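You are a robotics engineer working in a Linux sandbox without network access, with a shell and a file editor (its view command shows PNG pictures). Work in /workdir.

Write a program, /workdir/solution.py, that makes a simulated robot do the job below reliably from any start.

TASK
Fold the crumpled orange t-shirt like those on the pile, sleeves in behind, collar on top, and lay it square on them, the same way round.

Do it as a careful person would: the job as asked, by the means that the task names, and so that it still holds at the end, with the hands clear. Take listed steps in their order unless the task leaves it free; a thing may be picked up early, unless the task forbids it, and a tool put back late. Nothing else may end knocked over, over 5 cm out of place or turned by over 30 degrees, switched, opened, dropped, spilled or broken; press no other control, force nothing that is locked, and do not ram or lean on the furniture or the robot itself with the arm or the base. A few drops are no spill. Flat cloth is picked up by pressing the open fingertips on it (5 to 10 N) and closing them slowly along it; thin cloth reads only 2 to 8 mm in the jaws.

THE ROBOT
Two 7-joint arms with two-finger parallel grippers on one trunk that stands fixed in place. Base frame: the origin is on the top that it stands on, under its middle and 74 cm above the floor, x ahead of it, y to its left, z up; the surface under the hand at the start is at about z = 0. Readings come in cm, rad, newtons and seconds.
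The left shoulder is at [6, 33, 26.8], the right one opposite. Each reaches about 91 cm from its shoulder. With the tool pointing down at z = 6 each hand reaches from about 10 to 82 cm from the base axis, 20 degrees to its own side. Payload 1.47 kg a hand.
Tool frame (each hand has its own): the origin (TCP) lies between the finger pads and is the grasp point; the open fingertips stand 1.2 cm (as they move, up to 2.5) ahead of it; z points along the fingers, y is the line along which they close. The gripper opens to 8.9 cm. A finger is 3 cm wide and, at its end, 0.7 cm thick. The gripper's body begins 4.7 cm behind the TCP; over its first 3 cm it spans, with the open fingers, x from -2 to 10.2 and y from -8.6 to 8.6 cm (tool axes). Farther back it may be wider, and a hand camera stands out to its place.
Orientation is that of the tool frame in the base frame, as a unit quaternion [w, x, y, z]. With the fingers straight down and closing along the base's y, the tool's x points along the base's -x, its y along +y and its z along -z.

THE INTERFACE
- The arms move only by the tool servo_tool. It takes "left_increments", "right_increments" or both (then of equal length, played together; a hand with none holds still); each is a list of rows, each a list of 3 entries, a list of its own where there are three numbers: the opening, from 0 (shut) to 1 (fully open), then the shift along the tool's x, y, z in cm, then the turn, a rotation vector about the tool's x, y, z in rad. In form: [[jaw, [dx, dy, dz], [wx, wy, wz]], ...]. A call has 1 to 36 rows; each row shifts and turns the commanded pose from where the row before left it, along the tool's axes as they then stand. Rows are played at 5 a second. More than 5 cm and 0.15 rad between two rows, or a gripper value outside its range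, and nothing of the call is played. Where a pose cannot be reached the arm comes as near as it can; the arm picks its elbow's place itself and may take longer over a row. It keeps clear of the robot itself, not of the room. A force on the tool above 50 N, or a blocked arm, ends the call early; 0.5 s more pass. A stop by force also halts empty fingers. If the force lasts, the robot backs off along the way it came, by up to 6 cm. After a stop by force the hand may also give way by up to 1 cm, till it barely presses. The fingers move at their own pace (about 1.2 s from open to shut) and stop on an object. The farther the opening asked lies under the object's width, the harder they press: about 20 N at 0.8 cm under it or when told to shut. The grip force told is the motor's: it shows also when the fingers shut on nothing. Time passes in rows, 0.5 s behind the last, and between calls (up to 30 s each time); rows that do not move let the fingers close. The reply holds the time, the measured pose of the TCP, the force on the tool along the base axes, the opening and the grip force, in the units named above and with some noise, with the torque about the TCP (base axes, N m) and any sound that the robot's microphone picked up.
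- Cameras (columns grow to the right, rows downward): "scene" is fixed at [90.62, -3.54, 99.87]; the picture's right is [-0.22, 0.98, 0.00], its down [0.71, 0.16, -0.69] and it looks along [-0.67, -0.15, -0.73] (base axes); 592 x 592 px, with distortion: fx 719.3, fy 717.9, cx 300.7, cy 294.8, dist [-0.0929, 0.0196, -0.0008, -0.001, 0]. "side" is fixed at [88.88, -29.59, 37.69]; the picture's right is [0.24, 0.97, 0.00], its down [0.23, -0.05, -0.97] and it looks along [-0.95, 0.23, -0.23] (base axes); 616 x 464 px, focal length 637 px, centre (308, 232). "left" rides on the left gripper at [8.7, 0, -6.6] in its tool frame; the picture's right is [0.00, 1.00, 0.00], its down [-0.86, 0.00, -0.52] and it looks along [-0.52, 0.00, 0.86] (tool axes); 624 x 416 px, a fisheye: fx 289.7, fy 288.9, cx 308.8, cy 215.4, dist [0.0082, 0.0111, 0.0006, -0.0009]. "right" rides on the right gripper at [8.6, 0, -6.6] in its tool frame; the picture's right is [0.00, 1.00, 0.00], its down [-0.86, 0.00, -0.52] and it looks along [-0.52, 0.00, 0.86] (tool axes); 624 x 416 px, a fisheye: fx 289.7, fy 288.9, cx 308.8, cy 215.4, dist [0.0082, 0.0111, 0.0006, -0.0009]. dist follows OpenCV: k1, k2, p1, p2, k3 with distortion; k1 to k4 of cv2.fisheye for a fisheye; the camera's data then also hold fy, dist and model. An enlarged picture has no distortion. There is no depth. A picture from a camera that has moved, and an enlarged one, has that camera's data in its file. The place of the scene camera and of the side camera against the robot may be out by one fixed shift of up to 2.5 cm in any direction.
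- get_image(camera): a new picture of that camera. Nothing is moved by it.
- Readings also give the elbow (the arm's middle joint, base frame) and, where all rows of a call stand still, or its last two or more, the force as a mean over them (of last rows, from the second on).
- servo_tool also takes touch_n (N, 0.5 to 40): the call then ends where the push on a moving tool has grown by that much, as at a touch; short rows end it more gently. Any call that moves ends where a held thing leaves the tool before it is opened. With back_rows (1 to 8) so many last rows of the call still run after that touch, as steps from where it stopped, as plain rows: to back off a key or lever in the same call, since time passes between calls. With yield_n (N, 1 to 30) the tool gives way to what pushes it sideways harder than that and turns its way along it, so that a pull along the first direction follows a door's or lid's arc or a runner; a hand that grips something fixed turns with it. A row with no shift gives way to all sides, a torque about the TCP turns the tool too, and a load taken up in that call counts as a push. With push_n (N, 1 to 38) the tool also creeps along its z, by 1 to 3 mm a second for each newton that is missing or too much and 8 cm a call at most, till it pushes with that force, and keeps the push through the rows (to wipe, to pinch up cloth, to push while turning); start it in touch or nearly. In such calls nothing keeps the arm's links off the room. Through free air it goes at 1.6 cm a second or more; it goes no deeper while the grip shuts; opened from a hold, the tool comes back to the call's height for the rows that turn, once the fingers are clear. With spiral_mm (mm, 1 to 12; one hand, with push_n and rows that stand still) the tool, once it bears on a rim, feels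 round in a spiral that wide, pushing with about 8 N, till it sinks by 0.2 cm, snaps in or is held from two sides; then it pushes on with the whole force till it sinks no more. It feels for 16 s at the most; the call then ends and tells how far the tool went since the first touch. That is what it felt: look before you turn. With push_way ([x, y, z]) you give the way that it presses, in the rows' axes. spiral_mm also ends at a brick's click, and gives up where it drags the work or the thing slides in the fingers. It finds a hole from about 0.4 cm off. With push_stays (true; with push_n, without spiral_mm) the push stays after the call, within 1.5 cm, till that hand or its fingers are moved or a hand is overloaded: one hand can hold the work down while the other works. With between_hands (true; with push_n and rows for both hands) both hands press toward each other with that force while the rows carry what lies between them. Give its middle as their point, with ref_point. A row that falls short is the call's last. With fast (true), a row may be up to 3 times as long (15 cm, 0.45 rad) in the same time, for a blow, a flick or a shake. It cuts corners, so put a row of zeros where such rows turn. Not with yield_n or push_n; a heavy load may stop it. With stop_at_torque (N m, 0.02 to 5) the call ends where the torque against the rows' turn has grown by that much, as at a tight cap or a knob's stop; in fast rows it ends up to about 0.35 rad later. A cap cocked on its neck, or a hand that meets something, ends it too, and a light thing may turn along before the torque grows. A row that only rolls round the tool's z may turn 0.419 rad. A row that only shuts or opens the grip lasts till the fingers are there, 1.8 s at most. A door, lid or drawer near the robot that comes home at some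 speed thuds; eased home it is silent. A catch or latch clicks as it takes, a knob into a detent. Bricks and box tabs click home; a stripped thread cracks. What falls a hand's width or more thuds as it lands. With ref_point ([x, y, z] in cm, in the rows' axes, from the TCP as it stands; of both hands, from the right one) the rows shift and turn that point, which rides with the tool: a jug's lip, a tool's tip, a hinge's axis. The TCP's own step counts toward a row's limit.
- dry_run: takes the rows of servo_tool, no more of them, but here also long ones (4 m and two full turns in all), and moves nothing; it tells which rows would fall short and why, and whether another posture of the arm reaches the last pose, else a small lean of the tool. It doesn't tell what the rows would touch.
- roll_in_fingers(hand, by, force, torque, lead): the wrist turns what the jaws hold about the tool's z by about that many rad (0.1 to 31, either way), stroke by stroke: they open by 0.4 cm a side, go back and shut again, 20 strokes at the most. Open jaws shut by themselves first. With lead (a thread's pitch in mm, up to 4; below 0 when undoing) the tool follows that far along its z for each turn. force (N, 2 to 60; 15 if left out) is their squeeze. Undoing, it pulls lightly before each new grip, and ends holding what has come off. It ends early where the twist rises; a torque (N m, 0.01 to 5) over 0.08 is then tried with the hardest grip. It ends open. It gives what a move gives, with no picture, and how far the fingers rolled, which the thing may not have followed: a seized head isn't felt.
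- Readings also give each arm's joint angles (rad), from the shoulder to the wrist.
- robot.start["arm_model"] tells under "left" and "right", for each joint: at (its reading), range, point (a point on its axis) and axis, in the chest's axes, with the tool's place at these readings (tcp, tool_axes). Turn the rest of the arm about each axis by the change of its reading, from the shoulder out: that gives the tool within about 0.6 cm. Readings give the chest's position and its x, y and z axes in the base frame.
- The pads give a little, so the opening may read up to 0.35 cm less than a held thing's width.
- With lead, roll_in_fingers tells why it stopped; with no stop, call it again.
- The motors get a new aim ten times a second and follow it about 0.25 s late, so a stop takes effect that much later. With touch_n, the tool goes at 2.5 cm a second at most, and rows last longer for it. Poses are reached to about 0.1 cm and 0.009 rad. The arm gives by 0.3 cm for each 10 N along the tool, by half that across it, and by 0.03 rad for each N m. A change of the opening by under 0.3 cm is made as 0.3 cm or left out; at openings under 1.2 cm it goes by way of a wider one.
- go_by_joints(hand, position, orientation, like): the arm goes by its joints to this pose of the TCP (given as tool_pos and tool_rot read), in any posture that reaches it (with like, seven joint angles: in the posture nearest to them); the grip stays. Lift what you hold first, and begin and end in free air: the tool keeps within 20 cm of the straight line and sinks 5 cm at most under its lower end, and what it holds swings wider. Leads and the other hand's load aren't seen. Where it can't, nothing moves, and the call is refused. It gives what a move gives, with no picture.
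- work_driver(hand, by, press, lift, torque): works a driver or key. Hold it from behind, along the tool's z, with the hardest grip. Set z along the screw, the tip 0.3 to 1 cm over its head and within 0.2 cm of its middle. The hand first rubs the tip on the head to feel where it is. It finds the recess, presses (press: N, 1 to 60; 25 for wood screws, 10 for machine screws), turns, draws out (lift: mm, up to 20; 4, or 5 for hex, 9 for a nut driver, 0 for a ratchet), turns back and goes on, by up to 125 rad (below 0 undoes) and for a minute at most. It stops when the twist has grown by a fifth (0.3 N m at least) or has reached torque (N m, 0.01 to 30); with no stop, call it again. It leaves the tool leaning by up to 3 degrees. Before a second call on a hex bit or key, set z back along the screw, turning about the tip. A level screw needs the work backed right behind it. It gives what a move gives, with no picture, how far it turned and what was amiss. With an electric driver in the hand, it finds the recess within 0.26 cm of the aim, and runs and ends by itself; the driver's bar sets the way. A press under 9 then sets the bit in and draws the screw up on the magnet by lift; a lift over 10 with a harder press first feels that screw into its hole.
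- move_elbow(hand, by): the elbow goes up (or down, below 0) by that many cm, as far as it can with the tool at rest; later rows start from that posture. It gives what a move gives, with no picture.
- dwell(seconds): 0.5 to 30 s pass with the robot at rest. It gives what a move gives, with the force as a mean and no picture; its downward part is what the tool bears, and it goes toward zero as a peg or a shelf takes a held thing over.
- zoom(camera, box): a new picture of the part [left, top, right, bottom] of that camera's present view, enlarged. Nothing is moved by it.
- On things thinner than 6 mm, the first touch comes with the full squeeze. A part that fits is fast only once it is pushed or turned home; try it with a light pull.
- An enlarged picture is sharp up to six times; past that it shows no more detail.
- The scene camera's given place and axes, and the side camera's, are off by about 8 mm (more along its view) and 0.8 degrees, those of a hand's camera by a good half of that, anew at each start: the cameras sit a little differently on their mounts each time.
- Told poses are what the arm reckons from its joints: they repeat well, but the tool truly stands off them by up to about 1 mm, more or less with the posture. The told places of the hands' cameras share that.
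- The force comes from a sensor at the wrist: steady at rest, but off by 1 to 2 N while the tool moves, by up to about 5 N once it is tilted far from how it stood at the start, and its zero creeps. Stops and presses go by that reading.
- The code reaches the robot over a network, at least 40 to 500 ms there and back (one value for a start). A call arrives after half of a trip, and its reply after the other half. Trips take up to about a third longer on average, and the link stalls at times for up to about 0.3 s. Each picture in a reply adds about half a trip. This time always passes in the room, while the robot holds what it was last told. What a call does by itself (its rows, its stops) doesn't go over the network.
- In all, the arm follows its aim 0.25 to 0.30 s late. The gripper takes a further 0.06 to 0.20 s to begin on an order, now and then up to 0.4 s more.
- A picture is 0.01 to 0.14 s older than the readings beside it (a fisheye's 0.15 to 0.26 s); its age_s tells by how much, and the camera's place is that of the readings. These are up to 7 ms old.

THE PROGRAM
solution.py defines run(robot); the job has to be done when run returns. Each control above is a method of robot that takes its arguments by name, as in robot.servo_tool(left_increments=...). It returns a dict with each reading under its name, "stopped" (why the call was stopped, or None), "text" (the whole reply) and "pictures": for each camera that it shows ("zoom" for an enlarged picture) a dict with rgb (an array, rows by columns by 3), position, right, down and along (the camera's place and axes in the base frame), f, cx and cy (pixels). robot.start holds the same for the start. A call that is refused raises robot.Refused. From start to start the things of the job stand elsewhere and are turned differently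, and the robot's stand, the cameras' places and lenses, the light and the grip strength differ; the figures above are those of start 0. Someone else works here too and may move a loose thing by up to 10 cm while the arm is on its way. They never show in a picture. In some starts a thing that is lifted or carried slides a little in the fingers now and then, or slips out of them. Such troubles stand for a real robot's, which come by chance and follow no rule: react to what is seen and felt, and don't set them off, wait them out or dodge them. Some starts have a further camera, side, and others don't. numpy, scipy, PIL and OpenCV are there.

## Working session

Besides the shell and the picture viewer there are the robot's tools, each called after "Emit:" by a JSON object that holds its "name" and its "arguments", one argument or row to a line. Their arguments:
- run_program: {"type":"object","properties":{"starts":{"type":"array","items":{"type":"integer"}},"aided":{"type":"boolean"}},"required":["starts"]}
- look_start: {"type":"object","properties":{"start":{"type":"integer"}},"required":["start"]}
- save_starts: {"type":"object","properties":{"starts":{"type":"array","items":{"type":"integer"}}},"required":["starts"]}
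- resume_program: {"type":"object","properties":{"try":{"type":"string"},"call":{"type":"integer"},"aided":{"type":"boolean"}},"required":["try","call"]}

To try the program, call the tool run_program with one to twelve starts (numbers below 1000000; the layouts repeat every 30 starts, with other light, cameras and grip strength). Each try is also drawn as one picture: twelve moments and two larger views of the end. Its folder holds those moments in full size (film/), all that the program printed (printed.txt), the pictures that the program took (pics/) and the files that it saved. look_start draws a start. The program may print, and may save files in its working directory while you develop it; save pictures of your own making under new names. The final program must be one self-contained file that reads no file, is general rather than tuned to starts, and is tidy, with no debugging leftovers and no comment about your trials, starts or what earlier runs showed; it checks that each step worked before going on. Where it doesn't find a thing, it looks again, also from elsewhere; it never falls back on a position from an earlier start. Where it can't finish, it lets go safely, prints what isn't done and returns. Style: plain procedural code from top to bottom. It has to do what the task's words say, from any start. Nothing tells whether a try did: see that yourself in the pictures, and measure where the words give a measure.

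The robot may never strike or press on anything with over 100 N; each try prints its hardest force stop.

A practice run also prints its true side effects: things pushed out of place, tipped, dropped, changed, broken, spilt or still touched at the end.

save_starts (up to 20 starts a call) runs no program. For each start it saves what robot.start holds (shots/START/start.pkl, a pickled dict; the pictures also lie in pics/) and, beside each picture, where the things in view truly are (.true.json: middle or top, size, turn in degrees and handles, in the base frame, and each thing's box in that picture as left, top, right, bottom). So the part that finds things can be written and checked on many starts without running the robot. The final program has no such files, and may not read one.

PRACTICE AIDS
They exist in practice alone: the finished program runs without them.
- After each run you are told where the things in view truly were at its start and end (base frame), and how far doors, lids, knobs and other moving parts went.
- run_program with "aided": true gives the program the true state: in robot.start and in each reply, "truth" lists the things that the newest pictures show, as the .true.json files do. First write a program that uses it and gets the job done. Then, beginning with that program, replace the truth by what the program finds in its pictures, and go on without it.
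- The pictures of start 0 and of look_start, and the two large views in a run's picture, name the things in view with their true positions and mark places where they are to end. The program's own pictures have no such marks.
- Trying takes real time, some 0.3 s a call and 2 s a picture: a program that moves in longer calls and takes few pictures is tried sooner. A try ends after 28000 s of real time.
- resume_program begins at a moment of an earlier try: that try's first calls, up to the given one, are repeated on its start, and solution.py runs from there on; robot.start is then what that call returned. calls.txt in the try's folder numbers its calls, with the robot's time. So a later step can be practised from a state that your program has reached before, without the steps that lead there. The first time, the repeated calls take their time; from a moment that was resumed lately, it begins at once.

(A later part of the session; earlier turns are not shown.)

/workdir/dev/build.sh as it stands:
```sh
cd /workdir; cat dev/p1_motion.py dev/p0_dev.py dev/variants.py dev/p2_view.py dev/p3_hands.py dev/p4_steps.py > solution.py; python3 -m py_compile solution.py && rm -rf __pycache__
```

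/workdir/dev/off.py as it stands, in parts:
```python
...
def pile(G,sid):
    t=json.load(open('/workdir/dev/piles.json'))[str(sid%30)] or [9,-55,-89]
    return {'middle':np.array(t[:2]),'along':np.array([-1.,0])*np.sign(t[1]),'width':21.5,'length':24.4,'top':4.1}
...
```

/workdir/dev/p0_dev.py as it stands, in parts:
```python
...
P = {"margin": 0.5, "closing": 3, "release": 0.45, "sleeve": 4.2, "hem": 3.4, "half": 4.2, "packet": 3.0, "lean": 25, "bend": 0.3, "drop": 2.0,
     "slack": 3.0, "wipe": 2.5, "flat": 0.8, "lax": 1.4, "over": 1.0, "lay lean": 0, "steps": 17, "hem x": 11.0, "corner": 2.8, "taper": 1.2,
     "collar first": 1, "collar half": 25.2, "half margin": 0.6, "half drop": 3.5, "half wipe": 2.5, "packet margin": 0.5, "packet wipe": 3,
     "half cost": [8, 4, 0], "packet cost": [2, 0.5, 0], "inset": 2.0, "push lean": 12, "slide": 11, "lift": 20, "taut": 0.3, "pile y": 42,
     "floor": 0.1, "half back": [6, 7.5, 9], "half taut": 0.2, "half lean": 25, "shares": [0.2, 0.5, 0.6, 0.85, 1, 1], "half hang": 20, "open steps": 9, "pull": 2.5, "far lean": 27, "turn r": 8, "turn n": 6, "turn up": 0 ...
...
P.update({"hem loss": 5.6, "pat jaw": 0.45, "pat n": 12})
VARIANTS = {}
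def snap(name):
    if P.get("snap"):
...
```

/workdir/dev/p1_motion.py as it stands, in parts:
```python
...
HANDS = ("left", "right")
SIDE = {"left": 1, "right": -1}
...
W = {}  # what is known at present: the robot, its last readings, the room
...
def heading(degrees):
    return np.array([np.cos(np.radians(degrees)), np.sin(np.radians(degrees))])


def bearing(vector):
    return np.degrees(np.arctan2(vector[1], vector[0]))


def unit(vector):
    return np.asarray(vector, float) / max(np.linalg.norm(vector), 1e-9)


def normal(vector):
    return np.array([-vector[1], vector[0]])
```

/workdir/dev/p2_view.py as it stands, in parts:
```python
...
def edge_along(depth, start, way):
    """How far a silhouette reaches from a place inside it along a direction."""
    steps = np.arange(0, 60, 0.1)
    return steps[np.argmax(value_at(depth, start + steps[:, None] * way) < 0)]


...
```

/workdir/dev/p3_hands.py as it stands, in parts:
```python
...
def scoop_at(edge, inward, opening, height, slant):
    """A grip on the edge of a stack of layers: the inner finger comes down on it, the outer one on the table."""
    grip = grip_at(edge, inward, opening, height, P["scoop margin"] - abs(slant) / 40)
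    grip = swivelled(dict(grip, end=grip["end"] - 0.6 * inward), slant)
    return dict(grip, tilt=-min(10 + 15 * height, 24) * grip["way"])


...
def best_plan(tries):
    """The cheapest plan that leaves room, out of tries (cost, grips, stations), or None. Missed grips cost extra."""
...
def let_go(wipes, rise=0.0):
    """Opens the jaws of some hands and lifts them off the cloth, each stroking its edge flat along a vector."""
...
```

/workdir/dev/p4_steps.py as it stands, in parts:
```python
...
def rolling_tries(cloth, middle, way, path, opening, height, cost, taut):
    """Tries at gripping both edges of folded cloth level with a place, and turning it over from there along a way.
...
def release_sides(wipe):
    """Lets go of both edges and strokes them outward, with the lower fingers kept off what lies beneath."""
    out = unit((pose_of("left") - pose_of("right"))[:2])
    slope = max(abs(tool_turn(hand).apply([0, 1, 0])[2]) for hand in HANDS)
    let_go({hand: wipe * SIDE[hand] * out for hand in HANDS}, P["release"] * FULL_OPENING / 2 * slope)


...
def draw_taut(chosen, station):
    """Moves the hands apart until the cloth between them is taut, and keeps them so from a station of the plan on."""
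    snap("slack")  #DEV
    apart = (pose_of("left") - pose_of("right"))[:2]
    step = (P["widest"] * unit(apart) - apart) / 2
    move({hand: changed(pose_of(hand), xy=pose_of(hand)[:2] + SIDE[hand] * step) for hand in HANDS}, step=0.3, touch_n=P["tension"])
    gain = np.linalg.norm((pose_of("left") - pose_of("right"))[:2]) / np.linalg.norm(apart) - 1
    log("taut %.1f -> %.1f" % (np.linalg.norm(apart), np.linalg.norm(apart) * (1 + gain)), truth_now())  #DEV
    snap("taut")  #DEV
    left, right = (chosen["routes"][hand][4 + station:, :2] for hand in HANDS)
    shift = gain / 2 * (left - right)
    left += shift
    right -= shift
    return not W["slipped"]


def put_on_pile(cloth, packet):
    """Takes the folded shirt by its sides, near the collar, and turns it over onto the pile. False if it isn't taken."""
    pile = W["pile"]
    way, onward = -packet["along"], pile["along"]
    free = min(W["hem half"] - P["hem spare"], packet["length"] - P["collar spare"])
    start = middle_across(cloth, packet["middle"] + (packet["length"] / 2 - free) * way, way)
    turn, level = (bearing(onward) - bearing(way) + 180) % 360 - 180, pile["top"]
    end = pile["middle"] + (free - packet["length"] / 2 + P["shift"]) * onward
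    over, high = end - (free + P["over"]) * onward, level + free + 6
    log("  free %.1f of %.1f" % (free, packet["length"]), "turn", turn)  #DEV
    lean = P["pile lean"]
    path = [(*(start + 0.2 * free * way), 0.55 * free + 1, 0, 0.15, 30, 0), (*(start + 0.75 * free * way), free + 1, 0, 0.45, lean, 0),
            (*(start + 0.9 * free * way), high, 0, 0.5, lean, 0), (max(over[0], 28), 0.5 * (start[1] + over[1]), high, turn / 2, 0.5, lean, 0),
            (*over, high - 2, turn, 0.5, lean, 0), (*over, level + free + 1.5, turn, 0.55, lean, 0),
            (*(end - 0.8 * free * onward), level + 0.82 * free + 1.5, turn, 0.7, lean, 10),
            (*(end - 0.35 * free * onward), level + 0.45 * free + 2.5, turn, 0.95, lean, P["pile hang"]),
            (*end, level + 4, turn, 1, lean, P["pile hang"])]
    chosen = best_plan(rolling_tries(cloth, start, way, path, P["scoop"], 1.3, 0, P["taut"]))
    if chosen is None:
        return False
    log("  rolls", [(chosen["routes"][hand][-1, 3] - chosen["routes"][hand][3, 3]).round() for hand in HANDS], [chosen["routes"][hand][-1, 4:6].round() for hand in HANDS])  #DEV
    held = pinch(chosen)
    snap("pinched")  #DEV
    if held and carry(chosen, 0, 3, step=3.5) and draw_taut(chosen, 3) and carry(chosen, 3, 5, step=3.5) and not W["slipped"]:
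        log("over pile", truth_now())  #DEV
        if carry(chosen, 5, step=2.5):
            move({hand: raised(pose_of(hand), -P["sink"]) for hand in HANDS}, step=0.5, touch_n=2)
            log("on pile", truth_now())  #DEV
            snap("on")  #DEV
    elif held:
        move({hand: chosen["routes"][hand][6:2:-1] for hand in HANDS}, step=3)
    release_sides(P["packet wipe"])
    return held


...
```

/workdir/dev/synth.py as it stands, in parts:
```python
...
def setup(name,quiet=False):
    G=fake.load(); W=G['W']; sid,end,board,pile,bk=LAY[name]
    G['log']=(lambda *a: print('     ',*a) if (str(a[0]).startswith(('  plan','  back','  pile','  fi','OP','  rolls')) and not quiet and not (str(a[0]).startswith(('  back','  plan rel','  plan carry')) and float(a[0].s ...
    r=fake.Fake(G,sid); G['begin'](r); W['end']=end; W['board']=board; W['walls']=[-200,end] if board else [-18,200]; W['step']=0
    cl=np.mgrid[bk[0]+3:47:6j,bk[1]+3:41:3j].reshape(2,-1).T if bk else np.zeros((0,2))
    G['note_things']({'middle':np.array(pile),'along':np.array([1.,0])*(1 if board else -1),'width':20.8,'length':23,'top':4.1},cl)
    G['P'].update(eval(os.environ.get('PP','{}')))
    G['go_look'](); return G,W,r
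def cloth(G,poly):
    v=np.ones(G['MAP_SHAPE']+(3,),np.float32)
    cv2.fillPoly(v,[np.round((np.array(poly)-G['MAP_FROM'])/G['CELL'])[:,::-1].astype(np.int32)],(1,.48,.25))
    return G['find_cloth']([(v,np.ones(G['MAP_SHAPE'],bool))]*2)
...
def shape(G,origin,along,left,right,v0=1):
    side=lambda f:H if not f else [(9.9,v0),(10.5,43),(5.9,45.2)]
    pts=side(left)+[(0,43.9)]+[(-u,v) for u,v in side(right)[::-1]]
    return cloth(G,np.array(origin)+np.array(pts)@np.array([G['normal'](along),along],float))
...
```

```bash
cd /workdir; python3 - <<'E'
p='/workdir/dev/p4_steps.py'; s=open(p).read()
s=s.replace('''    way, onward = -packet["along"], pile["along"]
    free = min(W["hem half"] - P["hem spare"], packet["length"] - P["collar spare"])
''','''    sign = 1 if P["grip"] == "collar" else -1
    way, onward = -sign * packet["along"], sign * pile["along"]
    free = min(W["hem half"] - P["hem spare"], packet["length"] - P["collar spare"]) if sign > 0 else packet["length"] - P["crease spare"]
''')
s=s.replace('''    chosen = best_plan(rolling_tries(cloth, start, way, path, P["scoop"], 1.3, 0, P["taut"]))
''','''    chosen = best_plan(end_tries(cloth, start + 2 * way, way, path) if P["grip"] == "end" else rolling_tries(cloth, start, way, path, P["scoop"], 1.3, 0, P["taut"]))
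''')
s=s.replace('''    release_sides(P["packet wipe"])
    return held''','''    if P["grip"] == "end":
        let_go(dict.fromkeys(HANDS, P["end wipe"] * onward), 1.0)
        return held
    release_sides(P["packet wipe"])
    return held''')
s=s.replace('''def put_on_pile(cloth, packet):''','''def end_tries(cloth, middle, way, path):
    """Tries at gripping the end of folded cloth near both corners, and taking it along a path."""
    tries = []
    for cost, slant in P["end slants"]:
        grips, stations = {}, {}
        for hand in HANDS:
            sign = SIDE[hand] * np.sign(way[0])
            out = sign * normal(way)
            half = edge_along(cloth["depth"], middle, out) - P["end inset"]
            edge = middle + half * out - edge_along(cloth["depth"], middle + half * out, -way) * way
            grips[hand] = scoop_at(edge, way, P["end scoop"], 1.0, -sign * slant)
            stations[hand] = []
            for (x, y, z, turn, share, _, _), forward in zip(path, P["end leans"]):
                aside, ahead = heading(bearing(out) + turn), heading(bearing(way) + turn)
                stations[hand].append([*((x, y) + half * aside), z, turn + 2 * share * sign * slant, *(P["end out"] * aside + forward * ahead)])
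        tries.append((cost, grips, stations))
    return tries


def put_on_pile(cloth, packet):''')
s=s.replace('''    step = (P["widest"] * unit(apart) - apart) / 2
''','''    step = (min(P["widest"], np.linalg.norm(apart) + P["gain"]) * unit(apart) - apart) / 2
''')
open(p,'w').write(s)
p='/workdir/dev/p0_dev.py'; s=open(p).read()
s=s.replace('VARIANTS = {}\n','P.update({"grip": "crease", "crease spare": 2.8, "packet length": 24.5, "end slants": [(0, 0), (2, 20), (4, 40)], "end inset": 2.6, "end scoop": 3.4, "end wipe": 2.5, "end out": 15, "gain": 6,\n  "end leans": [0, 10, 10, 10, 10, 15, 25, 45, 52]})\nVARIANTS = {}\n',1)
open(p,'w').write(s)
E
echo 'P.update({})' > dev/variants.py; sh dev/build.sh
for pp in '{}' '{"grip":"end"}'; do echo "== $pp"; PP="$pp" timeout 250 python3 dev/synth.py p A32 A42 B53 B63 2>&1 | grep -v "plan \[.* room -\|rolls\|hem \[" | cut -c1-150; done
```

```text
== {}
A32 (np.float64(-45.0), np.float64(20.5))
None
        plan ['left', 'right'] room 2.7 cost 1.5 it4 bend 5.7  tilts [4, 7]
   place-2 True open cpu 2.6 sim 32.3 miss 0.0 q6 0.32 q3 2.2
        plan ['left', 'right'] room 2.1 cost 4.1 it8 bend 4.5 Lwalls 2.1@8 tilts [1, 0]
        plan ['left', 'right'] room 2.5 cost 3.4 it7 bend 2.7  tilts [10, 0]
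        plan carry 1.3 it8 bend 3.8 Rjoints 1.3@8
   place2 True open cpu 9.3 sim 32.3 miss 0.0 q6 0.21 q3 1.3
A42 (np.float64(-45.0), np.float64(30.5))
None
        plan ['left', 'right'] room 0.2 cost 10.9 it6 bend 12.4 Ljoints 1.8@3 Rreach 0.9@3 Rjoints 0.2@3 = 1.9@1 tilts [3, 6]
   place-2 False open cpu 28.5 sim 1.3 miss 0.0 q6 2.04 q3 0.0
   place2 False open cpu 15.7 sim 1.3 miss 0.0 q6 2.04 q3 0.0
B53 (np.float64(-45.0), np.float64(22.45))
[ 28.7 -33. ]
        plan ['left', 'right'] room 2.6 cost 1.3 it2 bend 4.5  tilts [2, 2]
   place-2 True open cpu 1.9 sim 29.5 miss 0.0 q6 0.23 q3 1.4
        plan ['left', 'right'] room 2.6 cost 2.5 it5 bend 14.6  tilts [2, 3]
   place2 True open cpu 2.4 sim 29.9 miss 0.0 q6 0.27 q3 1.5
B63 (np.float64(-45.0), np.float64(21.2))
[ 31. -33.]
        plan ['left', 'right'] room 2.5 cost 1.9 it2 bend 8.2  tilts [3, 0]
   place-2 True open cpu 1.7 sim 29.3 miss 3.9 q6 0.26 q3 1.6
        plan ['left', 'right'] room 2.6 cost 1.3 it2 bend 3.8  tilts [5, 3]
   place2 True open cpu 2.0 sim 29.3 miss 0.0 q6 0.23 q3 2.8
== {"grip":"end"}
A32 (np.float64(-45.0), np.float64(20.5))
None
        plan ['left', 'right'] room 2.2 cost 3.2 it7 bend 15.0 Lwalls 2.2@9 tilts [33, 9]
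   place-2 True open cpu 3.1 sim 30.5 miss 0.0 q6 0.31 q3 1.3
   place2 False open cpu 6.4 sim 1.3 miss 0.0 q6 2.04 q3 0.2
A42 (np.float64(-45.0), np.float64(30.5))
None
        plan ['left', 'right'] room 1.0 cost 4.6 it2 bend 4.1 Ljoints 1.1@3 Lwalls 1.0@3 Rjoints 1.9@3 Rself 1.7@3 = 1.2@3 tilts [5, 2]
        plan ['left', 'right'] room 2.7 cost 3.8 it7 bend 10.9  tilts [24, 12]
   place-2 True open cpu 6.4 sim 30.3 miss 0.0 q6 0.27 q3 1.3
        plan ['left', 'right'] room 2.2 cost 3.0 it8 bend 12.3 Rwalls 2.2@3 tilts [22, 8]
   place2 True open cpu 3.3 sim 31.1 miss 0.0 q6 0.27 q3 2.3
B53 (np.float64(-45.0), np.float64(22.45))
[ 28.7 -33. ]
        plan ['left', 'right'] room 2.4 cost 3.4 it7 bend 19.1  tilts [11, 20]
   place-2 True open cpu 3.2 sim 31.9 miss 0.0 q6 0.30 q3 1.8
        plan ['left', 'right'] room 2.5 cost 8.2 it7 bend 50.7  tilts [38, 13]
        plan ['left', 'right'] room 1.6 cost 8.6 it4 bend 17.8 = 1.6@12 tilts [3, 9]
        back -26.7 it0 bend 0.0 Ljoints -26.7@0 Lself -2.5@2 Lwalls -0.8@2
        back -29.5 it0 bend 0.0 Ljoints -29.5@2 Lself -4.9@2
        back -29.8 it0 bend 0.0 Ljoints -29.8@2 Lself -5.0@1
   place2 True open cpu 15.0 sim 30.7 miss 0.1 q6 -1.92 q3 1.7
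B63 (np.float64(-45.0), np.float64(21.2))
[ 31. -33.]
        plan ['left', 'right'] room 2.8 cost 2.0 it4 bend 15.0  tilts [11, 21]
   place-2 True open cpu 4.8 sim 30.7 miss 0.0 q6 0.26 q3 1.7
        plan ['left', 'right'] room 2.1 cost 3.3 it5 bend 13.9 = 2.1@12 tilts [12, 20]
   place2 True open cpu 7.3 sim 29.9 miss 0.0 q6 0.32 q3 1.6
```

```bash
cd /workdir; PP='{}' timeout 250 python3 dev/synth.py p A42 2>&1 | grep "plan" | cut -c1-170 | head -12; PP='{"grip":"end"}' timeout 250 python3 dev/synth.py p A42 B63 2>&1 | grep "rolls" | cut -c1-170;  PP='{"grip":"end"}' timeout 250 python3 dev/synth.py p A32 2>&1 | grep "plan" | cut -c1-170
```

```text
        plan ['left', 'right'] room -0.4 cost 11.2 it8 bend 42.1 Rjoints -0.4@3 tilts [0, 56]
        plan ['left', 'right'] room -1.5 cost 14.6 it7 bend 36.5 Rreach 0.9@8 Rjoints -1.5@3 tilts [1, 56]
        plan ['left', 'right'] room -0.8 cost 13.7 it8 bend 41.3 Lreach 2.1@3 Ljoints 1.6@3 Lwalls 2.2@8 Rreach -0.7@8 Rjoints -0.8@3 tilts [2, 56]
        plan ['left', 'right'] room -1.8 cost 11.8 it3 bend 2.9 Rreach 1.1@3 Rjoints -1.8@3 tilts [0, 4]
        plan ['left', 'right'] room 0.2 cost 10.9 it6 bend 12.4 Ljoints 1.8@3 Rreach 0.9@3 Rjoints 0.2@3 = 1.9@1 tilts [3, 6]
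        plan ['left', 'right'] room -0.2 cost 14.2 it8 bend 19.1 Rjoints -0.2@3 tilts [6, 8]
        plan ['left', 'right'] room -2.3 cost 13.4 it6 bend 26.1 Rjoints -2.3@3 tilts [0, 48]
        plan ['left', 'right'] room -2.2 cost 15.1 it6 bend 26.7 Rjoints -2.2@3 tilts [0, 48]
        plan ['left', 'right'] room -3.9 cost 19.1 it6 bend 31.0 Lreach -3.9@3 Ljoints 0.5@3 Lwalls 0.8@10 Rjoints -2.6@3 tilts [1, 47]
        plan ['left', 'right'] room -15.2 cost 38.5 it0 bend 0.0 Lwalls 0.2@8 Rreach -15.2@3 Rjoints 0.1@3 tilts [0, 2]
        plan ['left', 'right'] room -8.0 cost 26.3 it1 bend 2.2 Lreach -8.0@3 Ljoints 0.2@3 Lwalls -2.4@10 Rreach -4.9@3 Rjoints 0.5@3 tilts [1, 1]
        plan ['left', 'right'] room -8.0 cost 28.1 it1 bend 2.0 Lreach -8.0@3 Ljoints 0.2@3 Lwalls -3.2@10 Rreach -4.9@3 Rjoints 0.5@3 tilts [1, 1]
        rolls [np.float64(40.0), np.float64(-40.0)] [array([52., 15.]), array([ 22., -40.])]
        rolls [np.float64(0.0), np.float64(0.0)] [array([52., 15.]), array([ 22., -40.])]
        rolls [np.float64(0.0), np.float64(0.0)] [array([-43.,  41.]), array([-24., -51.])]
        rolls [np.float64(0.0), np.float64(0.0)] [array([-39.,  36.]), array([-25., -46.])]
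        plan ['left', 'right'] room 2.2 cost 3.2 it7 bend 15.0 Lwalls 2.2@9 tilts [33, 9]
        plan ['left', 'right'] room -2.5 cost 12.0 it2 bend 8.1 Ljoints -2.5@3 Lself 1.9@9 Lwalls -0.7@8 Rself -0.8@3 Rwalls 1.3@3 = 0.9@2 tilts [3, 2]
        plan ['left', 'right'] room -2.2 cost 13.7 it2 bend 10.0 Ljoints 0.8@3 Lwalls 2.2@8 Rself -2.2@3 Rmast 2.0@8 Rwalls 0.0@3 = 1.1@2 tilts [7, 6]
        plan ['left', 'right'] room -3.9 cost 18.2 it1 bend 2.3 Lreach -3.9@4 Ljoints -1.2@3 Lwalls -0.4@8 Rjoints 1.4@3 Rself -1.6@3 Rmast 1.8@8 Rwalls -1.0@1 = 1.8@2 ti
```

```bash
cd /workdir; cat > /tmp/t.py <<'E'
import sys; sys.path.insert(0,'/workdir/dev'); import synth, numpy as np
G,W,r=synth.setup('A42',True); al=np.array([1.,0]); o=np.array([5.7,0])
W['hem half']=19
c=synth.shape(G,o,al,1,1,20.2)
def bp(tries):
    for cost,grips,st in tries[:1]:
        for hand in ('right',):
            opts=G['grip_routes'](hand,grips[hand],st[hand])
            routes=np.array([o[0] for o in opts]); counts=G['leg_rows']({hand:routes},7,30)
            paths=G['spread'](hand,routes,counts); q,miss=G['follow'](hand,G['joints'](hand),paths); cc,rooms=G['room_for'](hand,paths)
            ends=np.cumsum(counts)-1
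            for k in range(0,len(opts),2):
                print(hand,routes[k,2].round(),rooms[k].min(0).round(1))
                for e in ends[[2,3,4,5,6,8,9,12]]: print('    ',paths[k,e,:6].round(),q[k,e].round(2),rooms[k,e].round(1)[:4])
G['best_plan']=bp
G['put_on_pile'](c,G['box_of'](c['mask'],al)); print(W['arm']['right']['range'].round(2).tolist())
E
python3 /tmp/t.py
```

```text
right [ 29.  -9.   2. 180.   0.  -0.   0.] [  2.   16.1 -37.    5.2   7.9   6.    9.9   9.1]
     [ 29.  -9.   2. 180.   0.  -0.] [-0.02 -0.1   0.87  2.74  0.17  0.47  0.7 ] [ 5.  41.6  4.1  8.5]
     [ 29.  -7.   2. 180.   0. -24.] [ 0.35 -0.1   0.49  2.82  1.31  0.33 -0.41] [ 4.7 48.4  3.   5.2]
     [ 33.  -8.  13. 153.  -0. -30.] [ 0.17 -0.42  0.38  2.74  0.96  0.76  0.3 ] [ 5.  43.5  6.4  9. ]
     [ 46.  -8.  23.  99.  -0. -40.] [-0.04 -0.18  0.3   2.29  0.89  1.02  1.19] [ 5.  30.8  8.5 17.5]
     [ 49.  -8.  33.  90.  -0. -40.] [-0.08 -0.14  0.28  2.01  0.78  1.22  1.51] [ 5.  23.5 10.  22. ]
     [ 17.  35.  31.  90.  -0. -40.] [ 0.51  0.34  0.97  1.8  -0.32  0.46  3.17] [ 5.  18.6 -2.8 25.3]
     [ 17.  35.  28.  81.  -0. -40.] [ 0.57  0.35  0.9   1.85 -0.33  0.39  3.33] [ 5.  19.6 -6.8 25.2]
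     [ 40.  35.   8.   0. -15. -40.] [ 0.86  0.79  0.23  1.67 -0.41 -0.03  4.51] [  5.   18.5 -36.4  23.7]
right [ 29.  -9.   2. 360.   0.  -0.   0.] [  4.2  16.1 -12.    6.7   7.3   9.4  10.1   9.1]
     [ 29.  -9.   2. 360.   0.  -0.] [ 0.53 -0.07  0.3   2.74  0.05  0.46 -2.36] [ 5.  41.6  4.  13.3]
     [ 29.  -7.   2. 360.   0. -24.] [ 0.88 -0.09 -0.04  2.83  1.28  0.29 -3.53] [  4.2  48.4 -12.    6.7]
     [ 33.  -8.  13. 333.  -0. -30.] [ 0.62 -0.4  -0.06  2.76  0.76  0.63 -2.7 ] [ 5.  43.5  5.3  9.8]
     [ 46.  -8.  23. 279.  -0. -40.] [ 0.44 -0.18 -0.15  2.3   0.81  0.97 -1.9 ] [ 5.  30.8  8.  18.5]
     [ 49.  -8.  33. 270.  -0. -40.] [ 0.41 -0.14 -0.17  2.02  0.72  1.17 -1.59] [ 5.  23.5  9.7 23. ]
     [ 17.  35.  31. 270.  -0. -40.] [ 0.83  0.24  0.61  1.81 -0.03  0.44 -0.17] [ 5.  18.5  3.8 25.2]
     [ 17.  35.  28. 261.  -0. -40.] [ 0.87  0.26  0.57  1.86 -0.03  0.37 -0.02] [ 5.  19.6  3.3 25.1]
     [ 40.  35.   8. 180. -15. -40.] [ 0.93  0.77  0.19  1.69 -0.03 -0.04  1.04] [ 5.  18.5 -0.1 23.6]
[[-3.05, 3.05], [-2.02, 2.06], [-3.05, 3.05], [-0.05, 3.16], [-3.05, 3.05], [-1.66, 3.11], [-3.05, 3.05]]
```

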